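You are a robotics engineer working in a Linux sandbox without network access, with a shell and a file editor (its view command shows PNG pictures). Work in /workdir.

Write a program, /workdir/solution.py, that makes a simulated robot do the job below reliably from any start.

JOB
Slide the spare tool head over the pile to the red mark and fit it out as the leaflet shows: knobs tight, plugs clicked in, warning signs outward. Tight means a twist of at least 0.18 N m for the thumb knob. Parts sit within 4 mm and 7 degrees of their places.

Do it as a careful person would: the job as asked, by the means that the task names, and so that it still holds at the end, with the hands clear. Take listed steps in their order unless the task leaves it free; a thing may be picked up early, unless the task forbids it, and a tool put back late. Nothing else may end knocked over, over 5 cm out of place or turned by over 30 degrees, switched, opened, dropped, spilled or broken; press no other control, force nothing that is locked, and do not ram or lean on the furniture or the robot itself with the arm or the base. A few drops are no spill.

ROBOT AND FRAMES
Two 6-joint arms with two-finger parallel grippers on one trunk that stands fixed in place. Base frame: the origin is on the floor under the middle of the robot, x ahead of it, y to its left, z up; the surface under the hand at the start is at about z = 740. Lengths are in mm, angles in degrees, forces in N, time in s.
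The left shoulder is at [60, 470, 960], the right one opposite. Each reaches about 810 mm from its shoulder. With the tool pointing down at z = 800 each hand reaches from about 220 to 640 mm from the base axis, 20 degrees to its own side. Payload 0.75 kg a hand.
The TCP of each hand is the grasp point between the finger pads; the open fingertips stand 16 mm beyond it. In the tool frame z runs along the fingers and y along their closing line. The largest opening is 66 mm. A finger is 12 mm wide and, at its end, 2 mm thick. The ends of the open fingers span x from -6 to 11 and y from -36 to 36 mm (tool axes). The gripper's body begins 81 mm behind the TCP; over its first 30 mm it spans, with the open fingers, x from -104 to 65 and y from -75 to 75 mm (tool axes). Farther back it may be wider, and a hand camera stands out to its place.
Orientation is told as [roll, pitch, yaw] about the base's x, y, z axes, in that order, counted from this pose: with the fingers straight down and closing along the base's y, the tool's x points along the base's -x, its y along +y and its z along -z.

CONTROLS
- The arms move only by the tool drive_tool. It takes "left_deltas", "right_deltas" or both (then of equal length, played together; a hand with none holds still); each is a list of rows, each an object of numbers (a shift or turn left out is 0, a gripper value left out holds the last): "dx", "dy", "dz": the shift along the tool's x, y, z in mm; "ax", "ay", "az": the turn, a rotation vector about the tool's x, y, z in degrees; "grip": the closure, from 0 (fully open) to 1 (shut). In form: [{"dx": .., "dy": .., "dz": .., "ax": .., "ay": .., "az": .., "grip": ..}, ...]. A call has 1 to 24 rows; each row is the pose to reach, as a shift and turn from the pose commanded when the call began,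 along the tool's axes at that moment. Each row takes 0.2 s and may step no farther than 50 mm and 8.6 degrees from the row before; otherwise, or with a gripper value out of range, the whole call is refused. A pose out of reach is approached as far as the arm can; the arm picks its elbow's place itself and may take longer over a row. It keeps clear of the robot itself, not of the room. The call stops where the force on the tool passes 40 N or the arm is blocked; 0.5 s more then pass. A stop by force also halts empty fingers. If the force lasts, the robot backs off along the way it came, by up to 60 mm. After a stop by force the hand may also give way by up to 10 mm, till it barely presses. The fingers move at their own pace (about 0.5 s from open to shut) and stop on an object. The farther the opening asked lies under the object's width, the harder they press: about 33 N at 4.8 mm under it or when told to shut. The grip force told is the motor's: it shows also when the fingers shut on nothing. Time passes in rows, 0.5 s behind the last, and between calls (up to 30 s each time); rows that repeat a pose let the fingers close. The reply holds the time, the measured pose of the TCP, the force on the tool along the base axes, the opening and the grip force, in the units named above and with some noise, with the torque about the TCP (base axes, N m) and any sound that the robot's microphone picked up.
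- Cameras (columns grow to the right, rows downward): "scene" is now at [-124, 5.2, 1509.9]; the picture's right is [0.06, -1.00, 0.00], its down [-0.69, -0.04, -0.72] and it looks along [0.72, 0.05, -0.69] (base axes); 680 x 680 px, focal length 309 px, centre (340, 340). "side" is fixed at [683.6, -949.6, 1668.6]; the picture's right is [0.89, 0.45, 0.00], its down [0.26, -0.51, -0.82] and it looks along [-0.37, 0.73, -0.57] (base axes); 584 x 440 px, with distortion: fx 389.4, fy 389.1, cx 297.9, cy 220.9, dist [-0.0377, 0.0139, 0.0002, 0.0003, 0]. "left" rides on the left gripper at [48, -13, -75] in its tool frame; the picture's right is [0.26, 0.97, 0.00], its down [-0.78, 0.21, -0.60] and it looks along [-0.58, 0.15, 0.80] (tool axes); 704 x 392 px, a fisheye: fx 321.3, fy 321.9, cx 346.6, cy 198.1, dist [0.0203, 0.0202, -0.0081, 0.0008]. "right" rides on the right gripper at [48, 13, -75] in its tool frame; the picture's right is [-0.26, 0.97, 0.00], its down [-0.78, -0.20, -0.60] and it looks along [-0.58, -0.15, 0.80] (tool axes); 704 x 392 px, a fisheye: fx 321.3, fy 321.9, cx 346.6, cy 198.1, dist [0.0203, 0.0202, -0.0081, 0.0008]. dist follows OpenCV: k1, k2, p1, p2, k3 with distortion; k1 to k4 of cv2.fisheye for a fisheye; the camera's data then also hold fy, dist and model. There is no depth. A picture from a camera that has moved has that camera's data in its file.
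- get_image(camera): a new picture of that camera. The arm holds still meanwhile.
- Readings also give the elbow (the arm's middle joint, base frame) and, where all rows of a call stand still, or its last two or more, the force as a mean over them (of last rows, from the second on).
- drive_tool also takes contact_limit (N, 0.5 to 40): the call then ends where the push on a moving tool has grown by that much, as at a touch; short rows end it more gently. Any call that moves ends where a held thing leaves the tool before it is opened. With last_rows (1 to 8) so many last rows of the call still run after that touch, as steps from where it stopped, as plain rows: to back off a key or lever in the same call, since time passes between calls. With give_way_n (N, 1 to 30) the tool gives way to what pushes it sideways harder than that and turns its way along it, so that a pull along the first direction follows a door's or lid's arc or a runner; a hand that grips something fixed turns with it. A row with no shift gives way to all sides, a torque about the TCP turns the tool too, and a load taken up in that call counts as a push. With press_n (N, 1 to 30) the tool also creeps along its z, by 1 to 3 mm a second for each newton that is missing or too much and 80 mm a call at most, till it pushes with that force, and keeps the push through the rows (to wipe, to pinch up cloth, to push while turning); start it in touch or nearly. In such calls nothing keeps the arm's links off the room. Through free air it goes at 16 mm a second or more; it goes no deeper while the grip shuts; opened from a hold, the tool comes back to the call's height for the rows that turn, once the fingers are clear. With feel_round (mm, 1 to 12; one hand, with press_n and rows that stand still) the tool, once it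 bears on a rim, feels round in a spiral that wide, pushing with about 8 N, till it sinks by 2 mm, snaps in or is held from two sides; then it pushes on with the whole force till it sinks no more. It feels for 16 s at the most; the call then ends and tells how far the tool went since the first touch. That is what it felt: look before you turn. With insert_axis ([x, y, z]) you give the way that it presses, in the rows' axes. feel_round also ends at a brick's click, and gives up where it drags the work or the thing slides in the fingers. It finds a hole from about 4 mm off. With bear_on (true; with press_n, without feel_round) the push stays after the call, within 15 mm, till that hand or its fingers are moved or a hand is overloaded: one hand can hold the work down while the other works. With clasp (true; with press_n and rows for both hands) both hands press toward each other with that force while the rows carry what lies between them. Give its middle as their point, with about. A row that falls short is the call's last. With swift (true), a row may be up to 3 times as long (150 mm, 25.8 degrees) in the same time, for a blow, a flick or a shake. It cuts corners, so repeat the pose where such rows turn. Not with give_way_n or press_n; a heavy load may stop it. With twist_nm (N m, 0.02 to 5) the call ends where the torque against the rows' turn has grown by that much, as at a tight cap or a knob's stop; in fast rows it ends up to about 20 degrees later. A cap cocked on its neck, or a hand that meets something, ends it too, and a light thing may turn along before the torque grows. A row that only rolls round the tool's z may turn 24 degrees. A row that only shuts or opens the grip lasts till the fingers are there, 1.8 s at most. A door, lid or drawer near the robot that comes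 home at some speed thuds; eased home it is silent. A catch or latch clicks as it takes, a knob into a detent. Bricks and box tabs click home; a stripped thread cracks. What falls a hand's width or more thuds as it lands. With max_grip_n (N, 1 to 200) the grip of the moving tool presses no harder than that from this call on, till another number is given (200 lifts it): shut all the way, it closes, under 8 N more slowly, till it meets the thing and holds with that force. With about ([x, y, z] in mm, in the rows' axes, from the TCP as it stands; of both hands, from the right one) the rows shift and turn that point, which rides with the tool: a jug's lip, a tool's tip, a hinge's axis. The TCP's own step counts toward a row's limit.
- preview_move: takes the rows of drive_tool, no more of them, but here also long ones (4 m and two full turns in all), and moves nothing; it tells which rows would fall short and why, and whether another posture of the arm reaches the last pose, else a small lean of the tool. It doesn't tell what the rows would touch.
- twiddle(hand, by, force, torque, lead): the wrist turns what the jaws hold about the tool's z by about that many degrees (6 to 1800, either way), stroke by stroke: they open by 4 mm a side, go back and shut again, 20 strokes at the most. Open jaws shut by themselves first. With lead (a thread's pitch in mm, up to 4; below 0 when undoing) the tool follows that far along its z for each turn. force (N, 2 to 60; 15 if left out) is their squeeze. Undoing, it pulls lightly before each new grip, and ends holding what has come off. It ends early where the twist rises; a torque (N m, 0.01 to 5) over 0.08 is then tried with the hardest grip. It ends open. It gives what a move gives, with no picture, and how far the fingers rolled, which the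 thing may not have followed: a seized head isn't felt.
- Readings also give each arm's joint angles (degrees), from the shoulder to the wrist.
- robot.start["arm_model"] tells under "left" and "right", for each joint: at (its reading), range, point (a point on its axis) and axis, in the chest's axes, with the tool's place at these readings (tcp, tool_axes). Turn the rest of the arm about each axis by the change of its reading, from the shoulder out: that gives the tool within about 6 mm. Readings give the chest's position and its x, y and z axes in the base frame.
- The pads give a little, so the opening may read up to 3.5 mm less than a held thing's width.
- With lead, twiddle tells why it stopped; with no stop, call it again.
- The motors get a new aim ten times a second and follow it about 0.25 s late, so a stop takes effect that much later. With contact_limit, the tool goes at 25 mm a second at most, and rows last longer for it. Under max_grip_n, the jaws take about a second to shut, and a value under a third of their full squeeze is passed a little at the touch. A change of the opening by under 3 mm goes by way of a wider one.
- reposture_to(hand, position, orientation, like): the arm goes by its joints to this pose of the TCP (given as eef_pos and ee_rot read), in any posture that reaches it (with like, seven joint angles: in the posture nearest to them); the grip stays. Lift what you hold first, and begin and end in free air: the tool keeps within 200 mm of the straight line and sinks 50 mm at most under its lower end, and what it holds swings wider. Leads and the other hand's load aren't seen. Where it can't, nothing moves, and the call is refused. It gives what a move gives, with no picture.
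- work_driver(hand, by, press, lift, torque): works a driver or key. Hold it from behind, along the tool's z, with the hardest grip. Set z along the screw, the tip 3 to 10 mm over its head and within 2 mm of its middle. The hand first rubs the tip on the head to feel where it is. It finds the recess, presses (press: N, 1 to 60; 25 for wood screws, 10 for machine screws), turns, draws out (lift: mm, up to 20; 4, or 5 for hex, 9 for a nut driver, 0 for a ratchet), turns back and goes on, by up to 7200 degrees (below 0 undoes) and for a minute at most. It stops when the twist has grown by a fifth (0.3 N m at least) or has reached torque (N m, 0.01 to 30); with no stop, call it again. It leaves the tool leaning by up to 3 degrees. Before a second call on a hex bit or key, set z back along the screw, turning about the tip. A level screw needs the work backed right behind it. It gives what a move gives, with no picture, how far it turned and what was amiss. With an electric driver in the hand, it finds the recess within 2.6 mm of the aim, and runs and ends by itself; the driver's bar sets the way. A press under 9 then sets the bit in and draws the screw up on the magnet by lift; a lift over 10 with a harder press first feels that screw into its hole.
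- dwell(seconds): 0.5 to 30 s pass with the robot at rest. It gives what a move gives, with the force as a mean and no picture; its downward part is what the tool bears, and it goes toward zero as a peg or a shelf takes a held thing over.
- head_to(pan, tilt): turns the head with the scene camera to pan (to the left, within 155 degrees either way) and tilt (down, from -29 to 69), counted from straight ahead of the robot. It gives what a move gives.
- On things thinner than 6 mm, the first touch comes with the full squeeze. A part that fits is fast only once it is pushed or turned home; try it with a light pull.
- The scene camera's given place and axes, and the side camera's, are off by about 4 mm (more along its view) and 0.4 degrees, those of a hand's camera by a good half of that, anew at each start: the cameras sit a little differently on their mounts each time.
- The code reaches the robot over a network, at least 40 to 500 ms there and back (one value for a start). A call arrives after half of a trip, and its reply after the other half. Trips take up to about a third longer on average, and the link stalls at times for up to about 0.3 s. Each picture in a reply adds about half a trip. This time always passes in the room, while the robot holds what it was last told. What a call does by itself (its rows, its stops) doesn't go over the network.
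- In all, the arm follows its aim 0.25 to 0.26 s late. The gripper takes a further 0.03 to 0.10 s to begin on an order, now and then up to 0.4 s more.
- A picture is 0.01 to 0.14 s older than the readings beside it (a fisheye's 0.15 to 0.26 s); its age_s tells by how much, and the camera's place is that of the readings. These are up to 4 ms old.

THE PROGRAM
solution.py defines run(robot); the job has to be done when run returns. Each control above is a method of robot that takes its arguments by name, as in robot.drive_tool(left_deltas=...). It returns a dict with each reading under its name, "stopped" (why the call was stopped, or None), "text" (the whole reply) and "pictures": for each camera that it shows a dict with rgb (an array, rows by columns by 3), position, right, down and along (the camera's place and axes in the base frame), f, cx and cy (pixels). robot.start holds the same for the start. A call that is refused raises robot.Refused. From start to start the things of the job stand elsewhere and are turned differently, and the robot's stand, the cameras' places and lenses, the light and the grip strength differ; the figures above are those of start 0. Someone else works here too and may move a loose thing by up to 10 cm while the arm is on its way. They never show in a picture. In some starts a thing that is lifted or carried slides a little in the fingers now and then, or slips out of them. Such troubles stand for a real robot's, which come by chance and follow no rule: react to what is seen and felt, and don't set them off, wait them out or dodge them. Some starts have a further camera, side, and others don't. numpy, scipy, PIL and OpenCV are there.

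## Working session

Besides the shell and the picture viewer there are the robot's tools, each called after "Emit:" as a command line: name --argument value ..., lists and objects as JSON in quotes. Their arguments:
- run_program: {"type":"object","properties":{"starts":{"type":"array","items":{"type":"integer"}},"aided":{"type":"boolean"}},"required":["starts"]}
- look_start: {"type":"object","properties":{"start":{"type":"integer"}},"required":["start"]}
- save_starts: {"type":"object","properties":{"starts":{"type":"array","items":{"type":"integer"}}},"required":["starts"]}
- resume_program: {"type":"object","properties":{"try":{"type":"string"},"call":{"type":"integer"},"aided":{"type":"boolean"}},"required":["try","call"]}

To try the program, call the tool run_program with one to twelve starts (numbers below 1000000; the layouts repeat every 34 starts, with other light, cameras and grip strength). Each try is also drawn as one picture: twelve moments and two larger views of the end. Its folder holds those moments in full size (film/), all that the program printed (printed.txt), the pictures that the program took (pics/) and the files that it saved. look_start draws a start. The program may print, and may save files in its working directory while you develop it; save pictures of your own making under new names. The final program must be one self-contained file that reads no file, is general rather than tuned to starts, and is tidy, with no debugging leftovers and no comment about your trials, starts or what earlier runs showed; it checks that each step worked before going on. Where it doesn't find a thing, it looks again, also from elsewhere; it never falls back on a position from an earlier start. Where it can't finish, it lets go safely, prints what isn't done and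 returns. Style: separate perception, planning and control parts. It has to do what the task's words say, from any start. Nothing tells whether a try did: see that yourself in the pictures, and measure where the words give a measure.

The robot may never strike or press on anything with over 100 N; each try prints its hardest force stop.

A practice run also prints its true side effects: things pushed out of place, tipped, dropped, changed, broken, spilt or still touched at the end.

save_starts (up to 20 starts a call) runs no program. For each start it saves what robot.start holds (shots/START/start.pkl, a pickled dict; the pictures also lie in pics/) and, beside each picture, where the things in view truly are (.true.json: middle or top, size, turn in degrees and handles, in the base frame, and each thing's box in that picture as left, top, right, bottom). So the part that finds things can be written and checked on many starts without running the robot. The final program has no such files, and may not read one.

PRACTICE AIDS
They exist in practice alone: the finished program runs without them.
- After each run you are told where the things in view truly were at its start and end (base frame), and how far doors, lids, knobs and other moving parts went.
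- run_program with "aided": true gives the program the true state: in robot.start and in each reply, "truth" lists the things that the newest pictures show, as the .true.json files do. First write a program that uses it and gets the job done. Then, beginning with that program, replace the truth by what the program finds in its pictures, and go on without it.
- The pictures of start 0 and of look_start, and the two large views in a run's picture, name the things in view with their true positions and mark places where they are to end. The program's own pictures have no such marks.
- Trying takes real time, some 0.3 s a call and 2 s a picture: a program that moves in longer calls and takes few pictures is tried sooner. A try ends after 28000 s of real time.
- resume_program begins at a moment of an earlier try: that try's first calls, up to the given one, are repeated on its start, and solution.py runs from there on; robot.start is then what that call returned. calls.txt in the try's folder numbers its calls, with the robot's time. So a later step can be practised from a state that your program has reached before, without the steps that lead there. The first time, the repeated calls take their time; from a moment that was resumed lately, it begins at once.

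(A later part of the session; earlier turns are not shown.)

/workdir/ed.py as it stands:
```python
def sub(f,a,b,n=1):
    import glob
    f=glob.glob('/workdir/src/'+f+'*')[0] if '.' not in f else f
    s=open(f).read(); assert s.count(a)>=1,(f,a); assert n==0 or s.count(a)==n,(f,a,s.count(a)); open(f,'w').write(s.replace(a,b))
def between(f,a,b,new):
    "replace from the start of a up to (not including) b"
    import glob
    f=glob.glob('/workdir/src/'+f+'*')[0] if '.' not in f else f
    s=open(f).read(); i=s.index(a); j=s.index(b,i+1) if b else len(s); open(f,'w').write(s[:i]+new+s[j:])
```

```bash
cd /workdir && cat src/50_planning*
```

```text
# =============================================================================
# Planning: where the hand can hold a part, and how it gets there
# =============================================================================

WAY_OUT = 45.0              # how far the open hand backs away from a part
LIFT = 35.0                 # how far a part is first raised
CRUISE = 245.0              # the tool's height on long ways


def clearance(points, things, enough, floor=0.0):
    """Least distance from the points to the table and the things, up to enough."""
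    least = min(enough, points[:, 2].min() - floor)
    low, high = points.min(0), points.max(0)
    for body, where in things:
        reach, middle = max(least, 0.0), where[:3, :3] @ body.middle + where[:3, 3]
        if norm(middle - middle.clip(low, high)) > body.radius + reach:
            continue
        local = (points - where[:3, 3]) @ where[:3, :3]
        near = (np.abs(local - body.middle) < body.half + reach).all(1)
        if near.any():
            least = min(least, body.distance(local[near]).min())
    return least


class Stance:
    """The hand at a part: its pose, its opening when shut and when open, and the way it comes and goes."""

    def __init__(self, tool=None, width=0.0, spare=0.0, way_out=None, cost=np.inf):
        self.tool, self.width, self.opening = tool, width, min(width + spare, OPENING)
        self.way_out, self.cost = way_out, cost

    @property
    def outside(self):
        return shifted(self.tool, self.way_out)


class Planner:
    """Plans for one arm."""

    def __init__(self, side, calibration, bench):
        self.side, self.calibration, self.bench = side, calibration, bench
        self.linkage = calibration.linkage

    def strain(self, tools, most=1.0):
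        return self.linkage.strain(self.calibration.flange(tools), most)

    def room(self, tool, opening, things, load=None):
        """Clearance of the fingers with their load, which may graze the table, and of the palm and the forearm."""
        fingers = finger_skins(opening) if load is None else np.vstack([finger_skins(opening), load])
        frames = self.linkage.frames(self.linkage.joints(self.calibration.flange(tool)))
        forearm = apply(self.calibration.stand, np.linspace(frames[3][:3, 3], frames[5][:3, 3], 12))
        things = things + [self.bench.leaflet, (TRUNK, self.bench.base)]
        return (clearance(apply(tool, fingers), things, 12.0, floor=-1.0),
                min(clearance(apply(tool, PALM_SKINS[self.side]), things, 20.0),
                    clearance(forearm, things[:-1], 50.0) - 30))

    def _crowding(self, tools, opening, things):
        """The cost of coming near things at any of these poses."""
        cost = 0.0
        for tool in tools:
            fingers, palm = self.room(tool, opening, things)
            if fingers < 0.5 or palm < 2:
                return np.inf
            cost = max(cost, max(0, 6 - fingers) / 2 + max(0, 14 - palm) / 4 + max(0, 6 - palm) / 2)
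        return cost

    def _brushes(self, tool, opening, way_out, things):
        """Whether the open fingers meet one of the things as they leave."""
        skin = apply(tool, finger_skins(opening))
        return clearance(np.vstack([skin + share * way_out for share in (0, 0.2, 0.4, 0.7)]), things, 2.0, -np.inf) < 1

    def stance(self, tool, width, lift, things, strain, own):
        """The best opening and way out for a hold at this pose, where the part takes up some width.

        own: the part itself, as a list of things, where it may be in the fingers' way.
        """
        best = Stance()
        held = self._crowding([tool, shifted(tool, lift)], width, things)
        for spare, price in ((16, 0.0), (10, 0.4), (6, 1.2)):
            if held + price + strain >= best.cost:
                break
            for k, way in enumerate((unit(UP - tool[:3, 2]), UP, -tool[:3, 2])):
                tools = np.array([shifted(tool, way * WAY_OUT * share) for share in (0, 0.5, 1)])
                cost = strain + price + 0.05 * k + 0.3 * self.strain(tools[-1])
                if cost + held < best.cost and not (own and self._brushes(tool, width + spare, way * WAY_OUT, own)):
                    cost += max(held, self._crowding(tools, width + spare, things))
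                    if cost < best.cost:
                        best = Stance(tool, width, spare, way * WAY_OUT, cost)
        return best

    def _raised(self, tool, height):
        joints = self.linkage.raised(self.calibration.flange(tool), UP * max(0.0, height - tool[2, 3]), 8.0)
        return self.calibration.unflange(self.linkage.tool(joints))

    def gaze(self, target, aside, lean, distance):
        """A pose, well over the work, in which the camera sees a point beside the fingertips."""
        axes = leaning(heading(target - self.calibration.shoulder) + aside, lean)
        eye, along = self.calibration.seen_mount[:3, 3], self.calibration.seen_mount[:3, 2]
        sight = unit(0.6 * along - 0.4 * unit(eye))
        return self._raised(pose(target - axes @ (eye + sight * distance), axes), 200)

    def can_hover(self, tool):
        return self.strain(tool) < np.inf and min(self.room(tool, OPENING, self.bench.things())) >= 12

    def vantage(self, target, obstacles):
        """A pose, well clear of some obstacles, in which the camera faces a point of the head; or None."""
        ahead = heading(target - self.calibration.shoulder)
        skin = np.vstack([finger_skins(OPENING), PALM_SKINS[self.side]])
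        for distance, aside, lean in itertools.product((230, 270, 310), (12, 25, 40), (30, 20)):
            tool = self.gaze(target, -ahead - outward(self.side) * aside, lean, distance)
            if self.can_hover(tool) and clearance(apply(tool, skin), obstacles, 50.0) >= 50:
                return tool
        return None

    def route(self, start, goal, opening, things, load=None):
        """Poses to pass through, joint by joint, on a clear way to the goal. A load is carried low."""
        def room(tool):
            sag = min(12.0, 0.15 * min(norm(tool[:3, 3] - end[:3, 3]) for end in (start, goal)))
            return min(self.room(shifted(tool, -sag * UP), opening, things, load))

        def least_room(way):
            joints = self.calibration.joints(np.array([start, *way, goal]))
            legs = [np.linspace(a, b, 2 + int(np.abs(b - a).max() / 1.5)) for a, b in zip(joints, joints[1:])]
            return min(room(self.calibration.tool(q)) for q in np.vstack(legs))

        def between(a, b, share):
            first, last = self.calibration.joints(np.array([a, b]))
            return self.calibration.tool(first + share * (last - first))

        ways, low = [], max(start[2, 3], goal[2, 3])
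        if norm(goal[:3, 3] - start[:3, 3]) < 150:
            ways += [[]] + [[self._raised(end, CRUISE)] for end in (goal, start) if load is None]
        for height in [low, low + 25, low + 50, low + 80] * (load is not None) + [CRUISE, CRUISE + 60]:
            up, over = self._raised(start, height), self._raised(goal, height)
            ways += [[between(up, over, share), over] for share in ((0,) if load is None else (0.6, 0.3, 0))]
        for way_out in (-start[:3, 2], unit(UP - start[:3, 2])):
            back = shifted(start, WAY_OUT * way_out)
            if self.strain(back) < np.inf:
                ways.append([back, self._raised(back, CRUISE), self._raised(goal, CRUISE)])
        enough, rooms = min(room(start), room(goal)) - 1.0, []
        for way in ways:
            rooms.append(least_room(way))
            if rooms[-1] >= enough:
                break
        if max(rooms) < min(enough, 0.0) - 1.0:
            raise Trouble(f"the {self.side} hand has no clear way")
        return ways[int(np.argmax(rooms))] + [goal]


def askew_grasps(kind):
    """Each grasp also with the pads askew to the part, which gives way as they shut; and by how much."""
    skews = list(itertools.product((0, -10, 10, -20, 20), (0,) if kind.round else (0, -12, 12)))
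    hinges = unit(np.cross(kind.grasps[:, :3, 1], UP) + 1e-3 * kind.grasps[:, :3, 2 if kind.round else 0])
    tools = [[nudged(tool, np.r_[0, 0, 0, tilt * hinge + twist * UP], site) for tilt, twist in skews]
             for tool, site, hinge in zip(kind.grasps, kind.sites, hinges)]
    return np.array(tools), np.hypot(*np.transpose(skews))


class Station:
    """A part at one pose, and one arm's best stance there for each of its grasps."""

    def __init__(self, planner, part, where, lift, things, askew=False, price=0.0):
        kind = self.kind = part.kind
        self.planner, self.lift, self.things = planner, lift * UP, things
        lying = bool(where[2, 2] < 0.9)
        self.own = [(kind.body, where)] * (lying or kind is SEPARATOR)
        self.costs = kind.costs + 2 * part.mishaps[planner.side] + 25 * kind.frail * lying
        grasps, skews = askew_grasps(kind) if askew else (kind.grasps[:, None], np.zeros(1))
        self.tools = (where @ kind.symmetries @ grasps[:, :, None]).reshape(len(grasps), -1, 4, 4)
        self.skews = np.repeat(skews, len(kind.symmetries))
        flat = self.tools.reshape(-1, 4, 4)
        strains = (planner.strain(flat) + planner.strain(pose(self.lift) @ flat)) / 2
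        self.strains = np.where(flat[:, 2, 2] < 0.1, strains + price, np.inf).reshape(len(grasps), -1) + self.skews / 7
        if kind is GUIDE:       # it is best not turned about
            self.strains[:, 1::2] += 3
        self.floor = self.strains.min(1)        # per grasp, what a stance costs at the least
        self._stances = {}

    def stance(self, grasp):
        if grasp not in self._stances:
            best = Stance()
            for i in np.argsort(self.strains[grasp]):
                if self.strains[grasp, i] >= best.cost:
                    break
                width = self.kind.widths[grasp] + 0.22 * self.skews[i]
                stance = self.planner.stance(self.tools[grasp, i], width, self.lift, self.things,
                                             self.strains[grasp, i], self.own)
                best = min(best, stance, key=lambda s: s.cost)
            self._stances[grasp], self.floor[grasp] = best, best.cost
        return self._stances[grasp]


class Transfer:
    """The cheapest way for one of the arms to bring a part from one pose to another.

    takes and puts hold a station for each arm. The cost is inf where there is no way.
    """

    def __init__(self, takes, puts):
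        self.cost = np.inf
        self.offer = None           # the transfer by which the other arm holds the part out, if it does
        options = [(take.costs[g] + take.floor[g] + put.floor[g], g, take, put)
                   for take, put in zip(takes, puts) for g in range(len(take.floor))]
        for floor, g, take, put in sorted(options, key=lambda option: option[0]):
            if floor >= self.cost:
                break
            cost = take.costs[g] + put.stance(g).cost
            if cost + take.floor[g] < self.cost and cost + take.stance(g).cost < self.cost:
                self.side, self.grasp = take.planner.side, g
                self.take, self.put = take.stance(g), put.stance(g)
                self.place = self.put.tool @ inverse(take.kind.grasps[g])
                self.cost = cost + self.take.cost

    @staticmethod
    def floor(takes, puts):
        return min((take.costs + take.floor + put.floor).min() for take, put in zip(takes, puts))


class Hold:
    """A station that has but one grasp and stance."""

    def __init__(self, planner, part, grasp, stance):
        self.planner, self.kind, self.costs = planner, part.kind, 2 * part.mishaps[planner.side]
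        self.floor = np.where(np.arange(len(self.costs)) == grasp, stance.cost, np.inf)
        self.stance = lambda _: stance


class Meeting:
    """Plans transfers in which the part may pass from hand to hand, in the air between the arms."""

    PRICE, BACK = 8.0, 100.0        # the cost of passing it; how far the hands come and go along their fingers

    def __init__(self, planners, part):
        kind, bench = part.kind, planners[0].bench
        self.planners, self.part, self.kind, self.things = planners, part, kind, bench.things(part)
        middle = apply(bench.base, (410, 0, TABLE_TOP + 230))
        turns = Rotation.random(1500, random_state=0).as_matrix()
        self.places = np.array([pose(middle - rotation @ kind.middle, rotation) for rotation in turns])
        self.strains = [np.array([self._strains(planner, grasp) for grasp in kind.grasps]) for planner in planners]
        left, right = self.strains
        self.costs = self.PRICE + np.array([(strains + right).min(1) for strains in left])    # by left and right grasp
        for z, gap in ((5, 24), (-50, 80), (-110, 170)):
            points = kind.grasps[:, :3, 3] + z * kind.grasps[:, :3, 2]
            self.costs[np.linalg.norm(points[:, None] - points, axis=2) < gap] = np.inf
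        self._stances = {}

    def _strains(self, planner, grasp):
        """By place, the strain of an arm that comes to the grasp from its own side and not from below."""
        tools, strains = self.places @ grasp, np.full(len(self.places), np.inf)
        apt = (tools[:, 2, 2] < 0.1) & (tools[:, 1, 2] * outward(planner.side) < -0.2)
        strains[apt] = planner.strain(tools[apt]) + planner.strain(tools[apt] @ pose(-self.BACK * UP)) / 2
        return strains

    def stances(self, grasps):
        """The left and the right hand's stances where they meet with these grasps."""
        if grasps not in self._stances:
            place = self.places[(self.strains[0][grasps[0]] + self.strains[1][grasps[1]]).argmin()]
            left, right = both = [Stance(tool, self.kind.widths[grasp], 18, -self.BACK * tool[:3, 2], 0.0)
                                  for grasp in grasps for tool in [place @ self.kind.grasps[grasp]]]
            skin = apply(left.tool, np.vstack([finger_skins(left.opening), PALM_SKINS["left"]]))
            room = min(clearance(skin, hand_at("right", right.tool, right.opening), 25.0),
                       *[2 * min(planner.room(tool, stance.opening, self.things)) + 1
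                         for planner, stance in zip(self.planners, both) for tool in (stance.tool, stance.outside)])
            self.costs[grasps] += (25 - room) / 5 if room > 9 else np.inf
            self._stances[grasps] = both
        return self._stances[grasps]

    def _cheapest(self, takes, arm, costs, passes):
        """The cost and the (arm, grasp) of the holds that end with an arm; costs: what follows, by its grasp."""
        costs = costs + takes[arm].costs
        if not passes:
            costs = costs + takes[arm].floor
            return costs.min(), [(arm, costs.argmin())]
        pairs = (self.costs if arm else self.costs.T) + costs
        cost, holds = self._cheapest(takes, 1 - arm, pairs.min(1), passes - 1)
        return cost, holds + [(arm, pairs[holds[-1][1]].argmin())]

    def transfer(self, takes, puts):
        """The last of the transfers from one station to the other. Costs are refined till the cheapest holds stay."""
        holds, last = [], None
        while holds != last:
            last, (cost, holds) = holds, min(self._cheapest(takes, arm, puts[arm].floor, passes)
                                             for arm in (0, 1) for passes in range(3))
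            if cost == np.inf:
                return Transfer([], [])
            stances = [takes[holds[0][0]].stance(holds[0][1])]
            for giver, taker in zip(holds, holds[1:]):
                both = self.stances(tuple(grasp for _, grasp in sorted((giver, taker))))
                stances += [both[giver[0]], both[taker[0]]]
            stances.append(puts[holds[-1][0]].stance(holds[-1][1]))
        transfer = None
        for (arm, grasp), take, put in zip(holds, stances[::2], stances[1::2]):
            offer, transfer = transfer, Transfer(*[[Hold(self.planners[arm], self.part, grasp, stance)]
                                                   for stance in (take, put)])
            transfer.offer, transfer.cost = offer, cost
        return transfer


def transfers_of(planners, part):
    """The function that plans a part's transfers from station to station."""
    passes = part.kind.topples or part.kind is SEPARATOR and not part.upright
    return Meeting(planners, part).transfer if passes else Transfer


def stations(planners, part, where, lift, **options):
    things = planners[0].bench.things(part)
    return [Station(planner, part, where, lift, things, **options) for planner in planners]


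def spot_stations(planners, part, spot):
    """The stations at a spot on the table. It costs more toward the front edge, over which a part may fall."""
    return stations(planners, part, spot, LIFT, price=max(0.0, -125 - apply(spot, part.kind.middle)[0]) / 35)


def free_spots(bench, part, lying=False):
    """Clear places on the table, before the robot, where the part can be stood, or laid."""
    kind = part.kind
    if lying:
        options = kind.rests[1:], (-145, -175), range(-320, 321, 80), range(0, 360, 45)
    else:
        yaws = (0,) if kind.round else (0, -40, 40, -90, 90)
        options = kind.rests[:1], (-122, -136, -155, -175), range(-320, 321, 40), yaws
    for rest, x, y, yaw in itertools.product(*options):
        spot = pose(rotation=rot_z(yaw)) @ rest
        centre = apply(spot, kind.middle * lying)
        spot = shifted(spot, (x - centre[0], apply(bench.base, (400, y, 0))[1] - centre[1], 0))
        skin = apply(spot, kind.skin)
        if (clearance(skin, bench.fixture(), 18.0, -np.inf) >= 18
                and clearance(skin, bench.part_things(part), 30.0, -np.inf) >= 30 - 10 * lying):
            yield spot


class Delivery:
    """Plans the transfers that bring a part to a seat, if need be by way of the table."""

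    def __init__(self, planners, part):
        self.planners, self.part, self.bench = planners, part, planners[0].bench
        self.start = stations(planners, part, part.pose, LIFT, askew=True)
        self.transfer, self._spots = transfers_of(planners, part), {}

    def spots(self, lying):
        if lying not in self._spots:
            self._spots[lying] = [spot_stations(self.planners, self.part, spot)
                                  for spot in free_spots(self.bench, self.part, lying)]
        return self._spots[lying]

    def plan(self, seat):
        """The transfers and their cost, which is inf where there is no way."""
        kind = self.part.kind
        end = stations(self.planners, self.part, shifted(self.bench.seat(kind, seat), kind.short * UP),
                       kind.high - kind.short)
        transfers, cost = self.upright(end)
        return (transfers, cost) if cost < np.inf else self._laid_down_first(end)

    def upright(self, end, start=None):
        """Straight to the end, or with a stop on the table where the part is stood."""
        start = start or self.start
        best, relay = [self.transfer(start, end)], self.part.kind.relay
        cost = best[0].cost
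        if cost > relay + 3:
            def floor(spot):
                return relay + Transfer.floor(start, spot) + Transfer.floor(spot, end)

            for spot in sorted(self.spots(False), key=floor)[:60]:
                if floor(spot) < cost - 0.5:
                    hops = [Transfer(start, spot), Transfer(spot, end)]
                    if relay + hops[0].cost + hops[1].cost < cost:
                        best, cost = hops, relay + hops[0].cost + hops[1].cost
        return best, cost

    def aside(self):
        """The transfer to a free spot on the table; its cost is inf where there is none."""
        spots = sorted(self.spots(not self.part.upright), key=lambda spot: Transfer.floor(self.start, spot))
        return min([Transfer(self.start, spot) for spot in spots[:20] or [[]]], key=lambda transfer: transfer.cost)

    def _laid_down_first(self, end):
        """For a part that lies badly: it is first laid where it is easier to take."""
        def floor(spot):
            return Transfer.floor(self.start, spot) + min(Transfer.floor(spot, end), 25)

        if any(station.stance(grasp).cost < np.inf for station in self.start for grasp in range(len(station.floor))):
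            hops = ((Transfer(self.start, spot), spot) for spot in sorted(self.spots(True), key=floor))
            for hop, spot in itertools.islice(((hop, spot) for hop, spot in hops if hop.cost < np.inf), 12):
                rest, cost = self.upright(end, spot)
                if cost < np.inf:
                    return [hop] + rest, hop.cost + 10 + cost
        return [], np.inf


def plan_rest(planners, side, part, grasp):
    """The transfer that stands, or else lays, a held part on the table; or None.

    A part that topples is stood only as a last resort. After some mishaps no part is passed on any more.
    """
    held = [Hold(planner, part, grasp, Stance(cost=0.0 if planner.side == side else np.inf)) for planner in planners]
    held[SIDES.index(side)].costs[grasp] = 0
    transfer = transfers_of(planners, part) if part.mishaps[side][grasp] < 4 else Transfer
    for lying, most in ((False, 6), (True, np.inf), (False, np.inf))[part.kind.topples:]:
        best = Transfer([], [])
        spots = free_spots(planners[0].bench, part, lying)
        for spot in sorted(spots, key=lambda spot: norm(spot[:3, 3] - part.middle)):
            if best.cost > 2.5:
                best = min(best, transfer(held, spot_stations(planners, part, spot)), key=lambda option: option.cost)
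        if best.cost < most:
            return best
    return None


def plan_step(planners, kind):
    """Share the loose parts of a kind among its free seats: (part, seat, transfers) of the first."""
    bench = planners[0].bench
    parts, seats = bench.loose(kind), bench.free_seats(kind)
    deliveries = [Delivery(planners, part) for part in parts]
    plans = {(delivery.part, seat): delivery.plan(seat) for delivery in deliveries for seat in seats}

    def cost(pairing):
        return min(plans[pairing][1], 1000.0)

    shares = [list(zip(some, order)) for some in itertools.permutations(parts)
              for order in itertools.permutations(seats)]
    first = min(min(shares, key=lambda share: sum(map(cost, share))), key=cost, default=None)
    return (*first, plans[first][0]) if first and cost(first) < 1000 else None


def plan_slide(planners, distance):
    """The arm, and its stance, that can move the head's handle by a distance along y."""
    bench = planners[0].bench
    handle, things = Part(GRIP, bench.head), [thing for thing in bench.things() if thing[0] is not HEAD]
    ends = [[Station(planner, handle, shifted(bench.head, HANDLE + (0, y, 3)), 5, things) for planner in planners]
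            for y in (0, distance)]
    return Transfer(*ends)


def plan_pressing(planners, plug):
    """The arm, and its stance, that can press home a plug that stands in its hole."""
    places = plug.pose, shifted(plug.pose, -plug.kind.bite * UP)
    ends = [stations(planners, plug, where, 0) for where in places]
    for station in ends[0]:
        station.costs = np.where(plug.kind.grasps[:, 2, 2] < -0.45, station.costs, np.inf)
    return Transfer(*ends)


def plan_squaring(planners, separator):
    """The arm, and its stance, that can push a fitted separator's web against the plate."""
    before = stations(planners, Part(WEB, separator.pose), separator.pose, 5)
    return Transfer(before, before)


class Stroke:
    """The longest clockwise sweep that an arm can make about a knob, with its hand at some lean."""

    STEP, OPENING = 8.0, 42.0

    def __init__(self, planner, knob, lean):
        self.side, self.lean = planner.side, lean
        things, grip = planner.bench.things(knob), apply(knob.pose, KNOB_GRIP)
        ahead = heading(grip - planner.calibration.shoulder)

        def tool(azimuth):
            axes = leaning(ahead + azimuth, lean)
            return pose(grip - axes[:, 2] * PINCH[2], axes)

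        def free(azimuth):
            fingers, palm = planner.room(tool(azimuth), self.OPENING, things)
            stretch = planner.linkage.stretch(planner.calibration.flange(tool(azimuth)))
            return planner.strain(tool(azimuth)) < np.inf and stretch < 596 and fingers > 3 and palm > 8

        left, right = (list(itertools.takewhile(free, np.arange(0, end, np.sign(end) * self.STEP)))
                       for end in (155, -155))
        self.tools = np.array([tool(azimuth) for azimuth in left[:0:-1] + right])
        self.sweep = self.STEP * (len(self.tools) - 1)
        self.cost = 360 / self.sweep + lean / 12 if self.sweep > 0 else np.inf


def plan_stroke(planners, knob):
    return min((Stroke(planner, knob, lean) for planner in planners for lean in (0, 12, 18, 24, 32, 40, 48)),
               key=lambda stroke: stroke.cost)


def holding(kind, place, hold, tool):
    """The tool's pose, next to the given one, that puts a held part at a place."""
    if not kind.round:
        return min((place @ symmetry @ inverse(hold) for symmetry in kind.symmetries),
                   key=lambda option: norm(twist_between(tool, option)[3:]))
    axes = aligning((tool @ hold)[:3, 2], place[:3, 2]) @ tool[:3, :3]
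    return pose(place[:3, 3] - axes @ hold[:3, 3], axes)


def centred(hold, kind, grasp):
    """The part's pose in the tool's frame once the shutting fingers have centred it."""
    across = min((symmetry @ kind.grasps[grasp] for symmetry in kind.symmetries),
                 key=lambda tool: norm(turn_vector(hold @ tool)))
    pinch = apply(hold @ across, PINCH)
    twist = np.r_[0, -pinch[1], 0, turn_vector(aligning((hold @ across)[:3, 1], vec(0, 1, 0)))]
    return nudged(hold, twist, pinch)


class Lookouts:
    """The poses from which one arm can overlook the table, and how well each shows each point."""

    def __init__(self, planner, view, points):
        self.planner, self.tools, self.eyes, shown = planner, [], [], []
        bench, mount, view = planner.bench, planner.calibration.seen_mount, copy.copy(view)
        depth = depth_image(view, view.fingers())
        over_table = [(apply(bench.base, (x, y, TABLE_TOP + z)), range(-90, 91, 30), (-25, -5, 15, 35), (0,))
                      for x, y, z in itertools.product(range(270, 790, 85), range(-560, 561, 112), (250, 330))]
        over_lane = [(vec(x, y, z), (-25, 0, 25), (20, 40, 60), (-120, -80, -40, 40, 80, 120))
                      for x, y, z in itertools.product((100, 135), range(-360, 321, 85), (190, 250))]
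        for eye, *turns in over_table + over_lane:
            ahead = heading(eye - planner.calibration.shoulder)
            axes = [leaning(ahead + aside, lean) @ rot_z(roll) for aside, lean, roll in itertools.product(*turns)]
            tools = np.array([pose(eye - rotation @ mount[:3, 3], rotation) for rotation in axes])
            tools = tools[planner.strain(tools) < 2.5]
            if len(tools):
                near = ((520 - np.linalg.norm(points - eye, axis=1)) / 200).clip(0, 1)
                near *= ~hidden(eye, points, bench.fixture(), 2.0)
            for tool in tools:
                view.pose = tool @ mount
                pixels = view.project(points)
                shown.append(near * view.shows(pixels, 25) * (sample(depth, pixels)[:, 0] > 1000))
                self.tools.append(tool)
                self.eyes.append(eye)
        self.shown, self.worth = np.array(shown, np.float32), np.ones(len(shown))

    def best(self, wishes):
        """The number and the merit of the pose that shows most of what is wished for."""
        merits = self.shown @ wishes * self.worth
        for number in np.argsort(-merits):
            if self.planner.can_hover(self.tools[number]):
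                return number, merits[number]
            self.worth[number] = 0
        return 0, 0.0

    def forget(self):
        self.worth[:] = 1

    def used(self, number):
        """Later views had better be from elsewhere."""
        self.worth *= np.clip(np.linalg.norm(self.eyes - self.eyes[number], axis=1) / 200, 0.3, 1)
```

```bash
cd /workdir && cat src/24_parts*
```

```text
class Kind:
    """A sort of part. Its frame has the origin at its foot and z along its upright axis."""

    def __init__(self, name, body, seats, entry, grasps, folds, tint=None, bulk=(0, 0, 0), sides=((1, 0, 0),),
                 short=0.0, relay=3.0, tip=0.0, over=11.0, lead_in=0.0, slant=0.0, clicks=False, slots=(), frail=(),
                 held_body=None, span=0.0, bite=0.0):
        self.name, self.body, self.skin = name, body, body.skin(5.0)
        self.held_body = held_body or body      # with the edges that tell most as it is seen between the fingers
        self.tint, self.bulk = tint, vec(*bulk)         # its colour, and the point where most of that is
        self.rests = [np.eye(4)] + [self._lying(vec(*side)) for side in sides]
        self.seats = [pose(seat) for seat in seats]     # its places on the head
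        self.entry = entry          # height over its place at which it is just clear
        self.high = entry + over    # the height at which it is brought
        self.tip = tip * UP         # the point that meets the hole or the stud
        self.toes = self.tip + vec((0, -span, 0), (0, span, 0))     # the ends of the edge that has to go in
        self.lead_in = vec(-lead_in, 0, 0)      # where it comes down before its place, and is looked at
        self.slant = nudged(np.eye(4), vec(0, 0, 0, 0, slant, 0), self.tip)     # as it is held on its way in
        self.short = short          # height over its place at which it may be let go
        self.bite = bite            # height over its place at which it stands till it is pressed or turned home
        self.clicks = clicks
        self.slots = [pose(slot) for slot in slots]     # where the rack holds it
        self.relay = relay          # the cost of standing it on the table on its way
        self.topples = relay == np.inf      # it is passed from hand to hand instead, or laid flat
        self.grasps, self.sites, self.widths, self.costs = map(np.array, zip(*grasps, *frail))
        self.costs += 4 * np.array([self._fouling(*grasp) for grasp in zip(self.grasps, self.widths)]).clip(0, 2)
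        self.frail = np.arange(len(self.grasps)) >= len(grasps)     # grasps that seldom hold a part that lies
        self.symmetries = np.array([pose(rotation=rot_z(360 * i / folds)) for i in range(folds)])
        self.round = folds > 2
        self.height = body.corners[:, 2].max()
        self.middle = body.middle

    def _fouling(self, grasp, width):
        """By how much a wider piece of the part keeps the fingers from shutting on a grasp's site."""
        x, y, z = apply(inverse(grasp), self.body.skin(2.0)).T
        back = FINGERTIP - z
        between = (back > 0) & (back < 45) & (x < 7.7 + 0.2 * back) & (x > -2 - 0.37 * back)
        return np.max(np.abs(y) - width / 2 - 0.06 * back - 0.5, where=between, initial=0.0)

    def _lying(self, side):
        """Its pose on a table when it has fallen toward one side."""
        planes = ConvexHull(self.body.skin(2.0)).equations
        facing = planes[planes[:, :3] @ side > 0.1]
        reach = -(facing[:, :3] @ self.skin.mean(0) + facing[:, 3]) / (facing[:, :3] @ side)
        *normal, offset = facing[reach.argmin()]
        return pose(-offset * UP, aligning(vec(*normal), -UP))


def pinches(site, width, azimuth=0, leans=range(-60, 141, 10), best=20, back=0.0, cost=0.0):
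    """Grasps of a site on a part, as (tool pose, site, width, cost). back draws the hand back along its fingers."""
    grasps = []
    for lean in leans:
        axes = leaning(azimuth, lean)
        price = cost + back / 4 + abs(lean - best) / 40 + (abs(best) < 45) * (max(0, lean - 45) / 15 + (lean < 0))
        grasps.append((pose(site - axes @ (PINCH + back * UP), axes), site, width, price))
    return grasps


def top_pinches(height, top, width, cost=0.0, **options):
    """Grasps of a part's top end: a deep one, and for want of room some with the fingertips alone."""
    return [grasp for z, back, more in ((height, 0, 0), (height, 5, 0), (top - 4, 3.5, 1), (top - 3, 5.5, 2))
            for grasp in pinches(z * UP, width, back=back, cost=cost + more, **options)]


def end_pinches(length):
    """Grasps from end to end of a part that lies, good only for laying it down elsewhere."""
    site = length / 2 * UP
    return [(pose(site - axes @ (PINCH + back * UP), axes), site, length, 8 + back / 4)
            for axes in (turn((90, 0, 0)), turn((-90, 0, 0))) for back in (0, 4)]


# Colours against the table's, as log ratios (lightness, red, yellow): the mean and the spread.
BLACK, DARK = vec((-1.1, 0, -0.13), (0.3, 0.12, 0.2)), vec((-0.7, -0.07, -0.27), (0.3, 0.12, 0.15))
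BRASS, YELLOW = vec((-0.55, 0.17, 0.52), (0.25, 0.09, 0.2)), vec((-0.1, 0.04, 0.9), (0.3, 0.1, 0.35))
BLUE, PALE = vec((-0.45, -0.32, -0.72), (0.35, 0.17, 0.27)), vec((-0.2, -0.05, -0.22), (0.3, 0.08, 0.1))


def pair(x, y, z):
    return [(x, -y, z), (x, y, z)]


def make_sucker(name, cup, shank, flange, grip, colours, tint, place):
    shell, band, rubber = colours
    body = Body(2.0).lathe([
        (cup, 0, rubber), (cup, 0.9, rubber), (4, 5.7, "brass"), (4, 12.5, shell),
        (shank - 4.25, 12.5, shell), (shank, 17.6, shell), (shank, 46.8, shell), (flange, 46.8, shell),
        (flange, 49.9, shell), (flange - 0.75, 50.6, shell), (grip, 50.6, shell), (grip, 63.9, band),
        (grip, 69, shell), (grip, 71.6, shell), (grip - 1, 72.9, shell), (4.1, 73.4, "brass")])
    return Kind(name, body, pair(*place, PLATE_TOP - 46.8), 46.8, top_pinches(63, 72.5, 2 * grip), 36,
                tint, (0, 0, 44))


def make_plug(name, stem, radius, spot, colour, tint, places):
    top = stem + 22.4
    body = Body(1.5).lathe([
        (2.6, 0, "bronze"), (3.9, 2.3, "bronze"), (3.9, stem, colour), (radius, stem, colour),
        (radius, top - 1.75, colour), (radius - 1.1, top, colour), (spot, top + 0.35, "dark")])
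    grasps = top_pinches(stem + 14, top - 1, 2 * radius) + end_pinches(top)
    return Kind(name, body, [vec(*place) - stem * UP for place in places], stem, grasps, 36,
                tint, (0, 0, stem + 10), relay=8, clicks=True, bite=4.6)


KNOB_GRIP, KNOB_PITCH, THREAD = vec(0, 0, 22), 1.0, 6.4     # THREAD: its way from first bite to seat


def make_knob():
    body = Body(1.5).lathe([(10, 0, "dark"), (10, 4.2, "dark"), (7.5, 4.2, "dark"), (7.5, 15.2, "dark"),
                            (15, 15.2, "dark"), (15, 25.7, "dark"), (13, 28.3, "lid")])
    grasps = top_pinches(KNOB_GRIP[2], 26.5, 30, best=10) + end_pinches(28.3)
    grasps += pinches(18 * UP, 30, leans=range(120, 181, 10), back=4)
    return Kind("thumb knob", body, pair(-58.1, 86, PLATE_TOP + 3.2), STUD_TOP - PLATE_TOP - 3.2, grasps, 36,
                DARK, (0, 0, 19), [(1, 0, 0), (0, 0, 1)], short=THREAD, bite=THREAD)


def make_separator():
    body = Body(2.5)
    for xs, zs in (((-16.2, 10.9), (65.1, 68.6)), ((-16.2, -13.1), (7.1, 65.1)), ((-44.7, -13.1), (5, 7.1))):
        body.box(xs, (-11.85, 11.85), zs, edges=False)
    body.strip([(10.9, 65.1), (10.9, 68.6), (-16.2, 68.6), (-16.2, 7.1), (-44.7, 7.1), (-44.7, 5),
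                (-13.1, 5), (-13.1, 65.1)], 11.85).circle(0, 0, 68.6, 3.9)
    body.box((-44.3, -9.6), (-13, 13), (0, 5)).lathe([(9.4, 8.6, "dark"), (9.4, 15.8, "dark")], -34, 0)
    body.lines([(-16.3, y, z) for y, z in ((3.1, 22.2), (3.1, 54.8), (-3.1, 54.8), (-3.1, 22.2))], True)
    grasps = pinches(vec(-15, 0, 68), 24, best=25) + pinches(vec(-12, 0, 70), 24, 180, best=0, cost=1)
    for x, azimuth in itertools.product((-14, -4, 5), (0, 180)):
        grasps += pinches(vec(x, 0, 66.5), 24, azimuth, back=4.5, cost=1.5 + (x + 14) / 20)
    for z, azimuth, sense in itertools.product((28, 38), (90, -90), (1, -1)):       # by its web, from the side
        grasps += pinches(vec(-14.65, 0, z), 3.1, azimuth, sense * np.arange(50, 101, 10), 90 * sense, 3)
    by_ends = [grasp for (y, back), azimuth in itertools.product(((0, 0), (0, 4.5), (-7, 4.5), (7, 4.5)), (90, -90))
               for grasp in pinches(vec(-2.6, y, 67), 27, azimuth, range(-60, 71, 10), 20, back, 1.5 + abs(y) / 7)]
    return Kind("sheet separator", body, pair(-58.1, 86, PLATE_TOP - 65.3), STUD_TOP - PLATE_TOP,
                grasps, 1, YELLOW, (-10, 0, 60), [(1, 0, 0), (-1, 0, 0), (0, 1, 0), (0, -1, 0)],
                short=9.5, tip=65.3, over=19, lead_in=14, slant=2.5, frail=by_ends)


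def make_guide():
    body = Body(2.5).box((-8.6, 8.6), (-12.6, 12.6), (52.1, 73.1))
    body.box((-3.75, 3.75), (-9.6, 9.6), (0, 52.1))
    grasps = [grasp for azimuth, width, cost in ((0, 25.5, 3.5), (180, 25.5, 3.5), (90, 17.5, 0), (-90, 17.5, 0))
              for grasp in top_pinches(66, 72, width, cost, azimuth=azimuth)]
    return Kind("rear guide", body, pair(-16, 123, PLATE_TOP - 52.1), 52.1, grasps, 2,
                DARK, (0, 0, 61), [(1, 0, 0), (0, 1, 0)], short=4, relay=8, lead_in=24,
                slots=[(5, -310, 0), (5, -400, 0)])


# Points on the guard's front: on its two warning signs, and on the bare plate about them.
SIGNS = vec(*[(-2.1, side * y, z) for side in (1, -1) for y in range(9, 30, 5) for z in (18, 23, 29, 35, 40)])
MARGIN = vec(*[(-2.1, y, z) for y in (-38.5, 0, 38.5) for z in (18, 23, 29, 35, 40)],
             *[(-2.1, y, z) for y in range(-30, 31, 10) for z in (5, 11)])


def make_guard():
    body = Body(3.0).box((-2, 2), (-44.8, 44.8), (0, 47.7))
    for side in (1, -1):
        body.lines([(-2.1, side * y, z) for y, z in ((6, 15.8), (32, 15.8), (32, 43.7), (6, 43.7))], True)
    held_body = copy.deepcopy(body)
    held_body.step = 0.14
    for y, z in itertools.product((-44.8, 44.8), (0, 47.7)):
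        held_body.lines([(-1.4, y, z), (1.4, y, z)])
    grasps = [grasp for azimuth in (90, -90) for y in (0, -20, 20, -35, 35) for grasp in
              pinches(vec(0, y, 43), 4, azimuth, range(-60, 71, 10), cost=abs(y) / 8)]
    for end, (z, *leans) in itertools.product((1, -1), ((10, -45, -55), (25, -35, -45), (38, -35))):
        grasps += pinches(vec(0, 42 * end, z), 4, 90 * end, leans, cost=4)      # by its ends, for sweeping
    for face, azimuth, y, lean in itertools.product((90, -90), (90, -90), (0, -15, 15, -28, 28), (0, 12, 24)):
        site, axes = vec(0, y, 23.85), rot_y(face) @ leaning(azimuth, lean)      # by its edges, when it lies flat
        grasps.append((pose(site - axes @ (PINCH[0], 0, FINGERTIP - 1.2 + lean / 11), axes), site, 47.7,
                       1 + abs(y) / 20 + lean / 8))
    return Kind("sucker guard", body, [(-36, 0, PLATE_TOP)], 13.9, grasps, 1, DARK, (0, 0, 30),
                relay=np.inf, slots=[(75, -355, 0)], held_body=held_body, span=44.8)


SEPARATOR, KNOB, GUIDE, GUARD = make_separator(), make_knob(), make_guide(), make_guard()
GUARD_FLIPS = np.array([nudged(np.eye(4), 180 * twist, GUARD.middle) for twist in np.eye(7, 6, -1)[[0, 6, 4, 5]]])
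FORWARDER = make_sucker("forwarding sucker", 12, 12.5, 17, 11.7, ("pale", "green", "green"), PALE, (-8, 74))
LIFTER = make_sucker("lifting sucker", 9, 9.45, 14, 8.65, ("dark", "dark", "dark"), BLACK, (-10, 24))
VALVE = make_plug("vacuum valve", 19.4, 12.1, 7.4, "blue", BLUE, [(46, -30, CARRIAGE_TOP)])
NOZZLE = make_plug("blower nozzle", 23.7, 8.05, 4.9, "brass", BRASS, pair(-58, 22, PLATE_TOP))

# Things that the hand works on and does not carry: the head's handle, and the front of a fitted separator.
GRIP = Kind("red handle", Body(3).lathe([(12, -15, "red"), (12, 12, "red")]), [], 0,
            pinches(0 * UP, 24, leans=range(-20, 71, 10)), 36)
WEB = Kind("web", SEPARATOR.body, [], 0, pinches(vec(-32, 0, 63), 0, leans=range(20, 61, 10), best=30), 1)
WEB_FLUSH = -15.0           # the x of a separator's front when its web lies against the head's plate

# The leaflet's steps after the slide, in its order.
STEPS = [[SEPARATOR], [KNOB], [LIFTER, FORWARDER], [VALVE, NOZZLE], [GUARD, GUIDE]]
KINDS = sum(STEPS, [])
```

```bash
cd /workdir && python - <<'E'
from ed import *
sub('50', """            self.strains[:, 1::2] += 3
""", """            self.strains[:, 1::2] += 3
        if not lying:           # no finger may come under its foot
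            self.strains[np.abs(kind.grasps[:, 2, 1]) > 0.9] = np.inf
""")
E
cat src/00_head* src/80_job*
```

```text
"""Slide the spare tool head to the red mark and fit it out as its leaflet shows.

Lengths are in mm and angles in degrees. Poses are 4 x 4 matrices. The file has
five parts: geometry, models, perception, planning and control; run() is last.
"""
import contextlib
import copy
import itertools
import time

import cv2
import numpy as np
from scipy.spatial import ConvexHull
from scipy.spatial.transform import Rotation


class Trouble(Exception):
    """Something did not go as planned; the step may be tried again."""


# =============================================================================
# Control: the job
# =============================================================================

class Job:
    """Goes through the leaflet's steps with both hands, one hand at a time."""

    # For a hand's calibration: a point of the head (y outward), azimuth aside, lean and distance.
    GAZES = [((0, 0, 100), 0, 5, 260), ((-20, 90, 100), 35, 0, 220), ((0, -40, 100), -35, 20, 200),
             ((-20, 60, 100), -40, -10, 240), ((10, 0, 100), 40, 25, 170), ((-30, 40, 100), 0, -5, 170)]

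    def __init__(self, robot):
        self.bench = Bench(np.eye(4))
        self.hands = {side: Hand(robot, side, self.bench) for side in SIDES}
        self.planners = [hand.planner for hand in self.hands.values()]
        self.busy = None            # the hand that is away from its rest
        self.unsure = []            # the parts that have to be looked for anew
        self.sought = []            # those that were last looked for
        self.sweeps = 0             # how many were made for the kind of part in hand
        self.lookouts, self.cells = {}, None

    def use(self, side):
        hand = self.hands[side]
        if self.busy not in (None, hand):
            self.busy.park()
        self.busy = hand
        return hand

    # -- finding things --------------------------------------------------------------

    def locate(self):
        """Find the fixture; from then on all poses are in its frame."""
        for hand in self.hands.values():
            hand.anchor(hand.rest)
        for yaw, side in itertools.product((0, -15, 15), self.hands):
            hand = self.hands[side]
            for y, azimuth in ((250, -35), (150, -35), (300, -10), (150, 0), (50, -30)):
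                hand.calibration.start_from(np.eye(4))
                hand.travel([pose((380, hand.outward * y, 1040), leaning(hand.outward * azimuth, 0))])
                if find_fixture(hand.picture(), hand.calibration, hand.joints, yaw):
                    self.bench.base, self.busy = hand.calibration.stand, hand
                    return
            hand.calibration.start_from(np.eye(4))
            hand.travel([hand.rest])
        raise Trouble("the spare tool head was not found")

    def calibrate(self, hand):
        """Look at the head from several sides, to learn the arm's errors. Returns the views."""
        views, calibration = [], hand.calibration
        for target, aside, lean, distance in self.GAZES:
            for more in (0, 10, 20):
                tool = hand.planner.gaze(vec(*target) * (1, hand.outward, 1), aside * hand.outward,
                                         lean + more, distance)
                if hand.planner.can_hover(tool):
                    views.append(hand.look_from(tool))
                    hand.drift = np.eye(4)
                    break
        if sum(view.fit is not None for view in views) < 3:
            raise Trouble(f"the {hand.side} camera did not make out the head")
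        calibration.seen_mount = calibration.mount
        for _ in range(2):
            for view in views:
                view.mount = calibration.seen_mount
            changes = [twist_between(calibration.mount, fit_mount(view)[0]) for view in views]
            calibration.seen_mount = nudged(calibration.mount, np.median(changes, 0), calibration.mount[:3, 3])
        self.bench.base = calibration.stand
        self.lookouts[hand.side] = Lookouts(hand.planner, views[-1], self.cells)
        return views

    def overlook(self, side, wishes):
        """Take the view that shows most of the wished cells, and lessen the wishes by it."""
        lookouts = self.lookouts[side]
        number, _ = lookouts.best(wishes)
        lookouts.used(number)
        wishes *= 1 - 0.6 * lookouts.shown[number]
        return self.use(side).look_from(lookouts.tools[number])

    def survey(self):
        """Calibrate each hand, overlook the table with it, and find the leaflet and all parts."""
        cells = self.bench.ground(25).reshape(-1, 3) + 20 * UP
        self.cells = cells[(apply(inverse(self.bench.base), cells)[:, 0] < 810)
                           & (LEAFLET.distance(cells - (220, -80, 0)) > 0)]
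        survey, wishes = Survey(self.bench), np.ones(len(self.cells), np.float32)
        for side in sorted(SIDES, key=lambda side: side != self.busy.side):
            if self.hands[side] is not self.busy:
                self.hands[side].calibration.start_from(self.bench.base)
            for view in self.calibrate(self.use(side)):
                survey.add(view)
            for _ in range(7):
                survey.add(self.overlook(side, wishes))
        leaflet = survey.leaflet()
        if leaflet is not None:
            self.bench.leaflet = LEAFLET, leaflet
        self.search(survey, wishes)

    def search(self, survey, wishes):
        """Find the parts that are missing, or turn out to be, with more and more views."""
        bench = self.bench
        for effort in range(7):
            bench.parts = [part for part in bench.parts if part.seat is not None or not survey.lacks(part.thing)]
            for lying, kind in itertools.product((False, True) if effort else (False,), KINDS[::-1]):
                if survey.views and bench.missing(kind):
                    least = Survey.SURE - 0.025 * effort if lying else Survey.LIKELY
                    known = bench.things() + [bench.leaflet]
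                    found = survey.find(kind, bench.missing(kind), known, lying, least, in_shade=effort > 1)
                    bench.parts += [Part(kind, where) for where in found]
            if not any(map(bench.missing, KINDS)):
                return
            merits = {side: self.lookouts[side].best(wishes)[1] for side in SIDES}
            merits[self.busy.side] *= 1.3
            for _ in range(3):
                survey.add(self.overlook(max(merits, key=merits.get), wishes))

    def search_again(self, parts, spread=90):
        """Forget where some parts were, and look for what is missing, first of all near the first of them."""
        self.bench.parts = [part for part in self.bench.parts if part not in parts]
        self.sought = parts
        for lookouts in self.lookouts.values():
            lookouts.forget()
        near = closeness(self.cells, parts[0].middle, spread) if parts else np.ones(len(self.cells))
        self.search(Survey(self.bench, parts), np.float32(0.02 + near))
        for found, part in itertools.product(self.bench.parts, parts):
            if found.kind is part.kind and norm(found.middle - part.middle) < 8:
                found.mishaps = part.mishaps

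    # -- checking --------------------------------------------------------------------

    def gazes(self, target):
        """Views of a point of the head from the front, with the nearer hand."""
        side = min(SIDES, key=lambda side: norm(self.hands[side].calibration.shoulder - target))
        hand = self.use(side)
        ahead = heading(target - hand.calibration.shoulder)
        for aside, lean in ((-ahead, 25), (0, 15), (-ahead / 2, 35), (-1.5 * ahead, 15)):
            tool = hand.planner.gaze(target, aside, lean, 190)
            if hand.planner.can_hover(tool):
                yield hand.look_from(tool)

    def check(self, part, hand=None):
        """See that a part sits in its seat, and return its twist from there.

        A hand that is there already looks first, unless it sees the part edge-on.
        A part that sits badly counts as loose again.
        """
        tip, seen = pose(part.kind.tip), []
        first = [hand.look()] if hand and part.kind is not GUARD else []
        for view in itertools.chain(first, self.gazes(part.middle)):
            where, fit = fit_seated(view, part, self.bench.things(part))
            if part.kind is GUARD:
                where = Survey(self.bench, [part], [view]).signs_shown(where)
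            miss = twist_between(part.pose @ tip, where @ tip)
            good = norm(miss[:3]) < 2.8 and (np.abs(miss[3:]) < (5, 6.8 if part.kind is GUARD else 5, 25)).all()
            if fit.support > SEEN and fit.count > 40:
                seen.append((fit.support + 0.1 * good, good, miss, where))
                if good and fit.support > 0.55:
                    return miss
        if not seen:
            raise Lost(part, "is not in its seat")
        _, good, miss, where = best(seen)
        if good:
            return miss
        part.pose, part.seat, part.fast = where, None, False
        raise Trouble(f"the {part.kind.name} sits badly")

    def square(self, separator, skew):
        for _ in range(3):
            transfer = plan_squaring(self.planners, separator)
            if abs(skew) < 2.5 or transfer.cost == np.inf:
                return
            hand = self.use(transfer.side)
            hand.square(separator, transfer.take)
            skew = self.check(separator, hand)[5]

    # -- the steps -------------------------------------------------------------------

    def slide_head(self, slack):
        for _ in range(4):
            if abs(self.bench.head_miss) <= slack:
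                return
            transfer = plan_slide(self.planners, self.bench.head_miss)
            if transfer.cost == np.inf:
                break
            self.use(transfer.side).slide(transfer.take)
        raise Trouble("the head does not stand at the mark")

    def trim_head(self):
        """Gauge the head closely, and ease it back to the mark if the work has nudged it."""
        for slack in (1.3, 1.8, 2.5):
            errors = (head_error(view, self.bench) for view in self.gazes(apply(self.bench.head, HANDLE)))
            self.bench.move_head(next(filter(None, errors), 0.0))
            if abs(self.bench.head_miss) <= slack:
                return
            self.slide_head(slack)

    @contextlib.contextmanager
    def handling(self, part, transfer):
        """The hand that has taken the part, from where it was or from the other. Trouble counts against its grasp."""
        hand = self.hands[transfer.side]
        try:
            if transfer.offer:
                with self.handling(part, transfer.offer) as giver:
                    giver.hold_out(transfer.offer.place)
                    try:
                        hand.take_over(giver, transfer)
                    finally:
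                        self.busy = giver if giver.part else hand
            elif not hand.part:
                self.use(hand.side).take(part, transfer)
            yield hand
        except Trouble:
            part.mishaps[hand.side][transfer.grasp] += 1
            raise

    def put_away(self):
        """Put on the table what the busy hand holds, if anything."""
        hand, part = self.busy, self.busy.part
        if part:
            hand.raise_clear()
            transfer = plan_rest(self.planners, hand.side, part, hand.grasp)
            if transfer is None:
                raise Trouble(f"there is no room to put the {part.kind.name} down")
            self.relay(part, transfer)

    def relay(self, part, transfer):
        with self.handling(part, transfer) as hand:
            hand.stand(transfer.place, transfer.put)

    def deliver(self, part, seat, transfers):
        """Make the first of the transfers: onto the table, or else into the seat."""
        if len(transfers) > 1:
            return self.relay(part, transfers[0])
        with self.handling(part, transfers[0]) as hand:
            hand.fit(seat, transfers[0].put, self.hands[SIDES[1 - SIDES.index(hand.side)]])
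            miss = self.check(part, hand)
            if part.kind is SEPARATOR:
                self.square(part, miss[5])

    def fasten(self, part):
        """Tighten a knob, or press a plug in. False if neither hand can."""
        plan = (plan_stroke if part.kind is KNOB else plan_pressing)(self.planners, part)
        if plan.cost == np.inf:
            return False
        hand = self.use(plan.side)
        if part.kind is KNOB:
            hand.tighten(part, plan)
        else:
            hand.press_in(part, plan)
            self.check(part, hand)
        return True

    def fetch(self, part, guard, transfers, sweep):
        """Do the next thing toward sweeping a part out from behind the frame with the guard."""
        ahead = ahead_in_lane(self.bench, part, sweep.side)
        for other in ahead:
            transfer = Delivery(self.planners, other).aside()
            if transfer.cost < np.inf:
                return self.relay(other, transfer)
        if len(transfers) > 1:
            return self.relay(guard, transfers[0])
        with self.handling(guard, transfers[0]) as hand:
            hand.sweep(sweep)
            self.sweeps += 1
            self.unsure += [part, *ahead]
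            part.pose = shifted(part.pose, (0, (guard.middle - part.middle)[1] + 30 * hand.outward, 0))

    def advance(self, kind):
        """Do the next thing for the parts of a kind. False when there is nothing more to be done."""
        self.put_away()
        if self.unsure:
            parts, self.unsure = self.unsure, []
            self.search_again(parts)
        for part in self.bench.slack([kind]):
            return self.fasten(part)
        self.slide_head(2.5)
        if plan := plan_step(self.planners, kind):
            self.deliver(*plan)
            return True
        for part in self.bench.loose(kind):
            if plan := plan_sweep(self.planners, part, self.sweeps):
                self.fetch(part, *plan)
                return True
        return False

    def fit_all(self, kind):
        spreads, self.sweeps = [150, 400], 0
        for _ in range(26):
            try:
                if not self.advance(kind):
                    if not (self.bench.missing(kind) and spreads):
                        return
                    self.search_again(self.sought, spreads.pop(0))
            except Trouble as trouble:
                print(f"Trying again: {trouble}.")
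                self.unsure += [trouble.part] if isinstance(trouble, Lost) else []

    def undone(self, kinds=KINDS):
        """What is still to be done, in words."""
        left = [f"{len(self.bench.free_seats(kind))} x {kind.name} not fitted"
                for kind in kinds if self.bench.free_seats(kind)]
        return left + [f"a {part.kind.name} is not fast" for part in self.bench.slack(kinds)]

    def work(self):
        self.locate()
        self.survey()
        self.slide_head(1.5)
        for step in STEPS:
            for kind in step:
                self.fit_all(kind)
            if self.undone(step):
                break
        self.trim_head()

    def withdraw(self):
        """Put down what is still held, and draw the hand clear of the work."""
        if self.busy:
            self.put_away()
            self.busy.park()


def run(robot):
    job = Job(robot)
    for stage in (job.work, job.withdraw):
        try:
            stage()
        except (Trouble, robot.Refused) as trouble:
            print(f"Stopped: {trouble}.")
    undone = ["the head is not at the mark"] * bool(abs(job.bench.head_miss) > 3) + job.undone()
    print("Not done: " + "; ".join(undone) + "." if undone else "The head stands at the mark and is fitted out.")
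```

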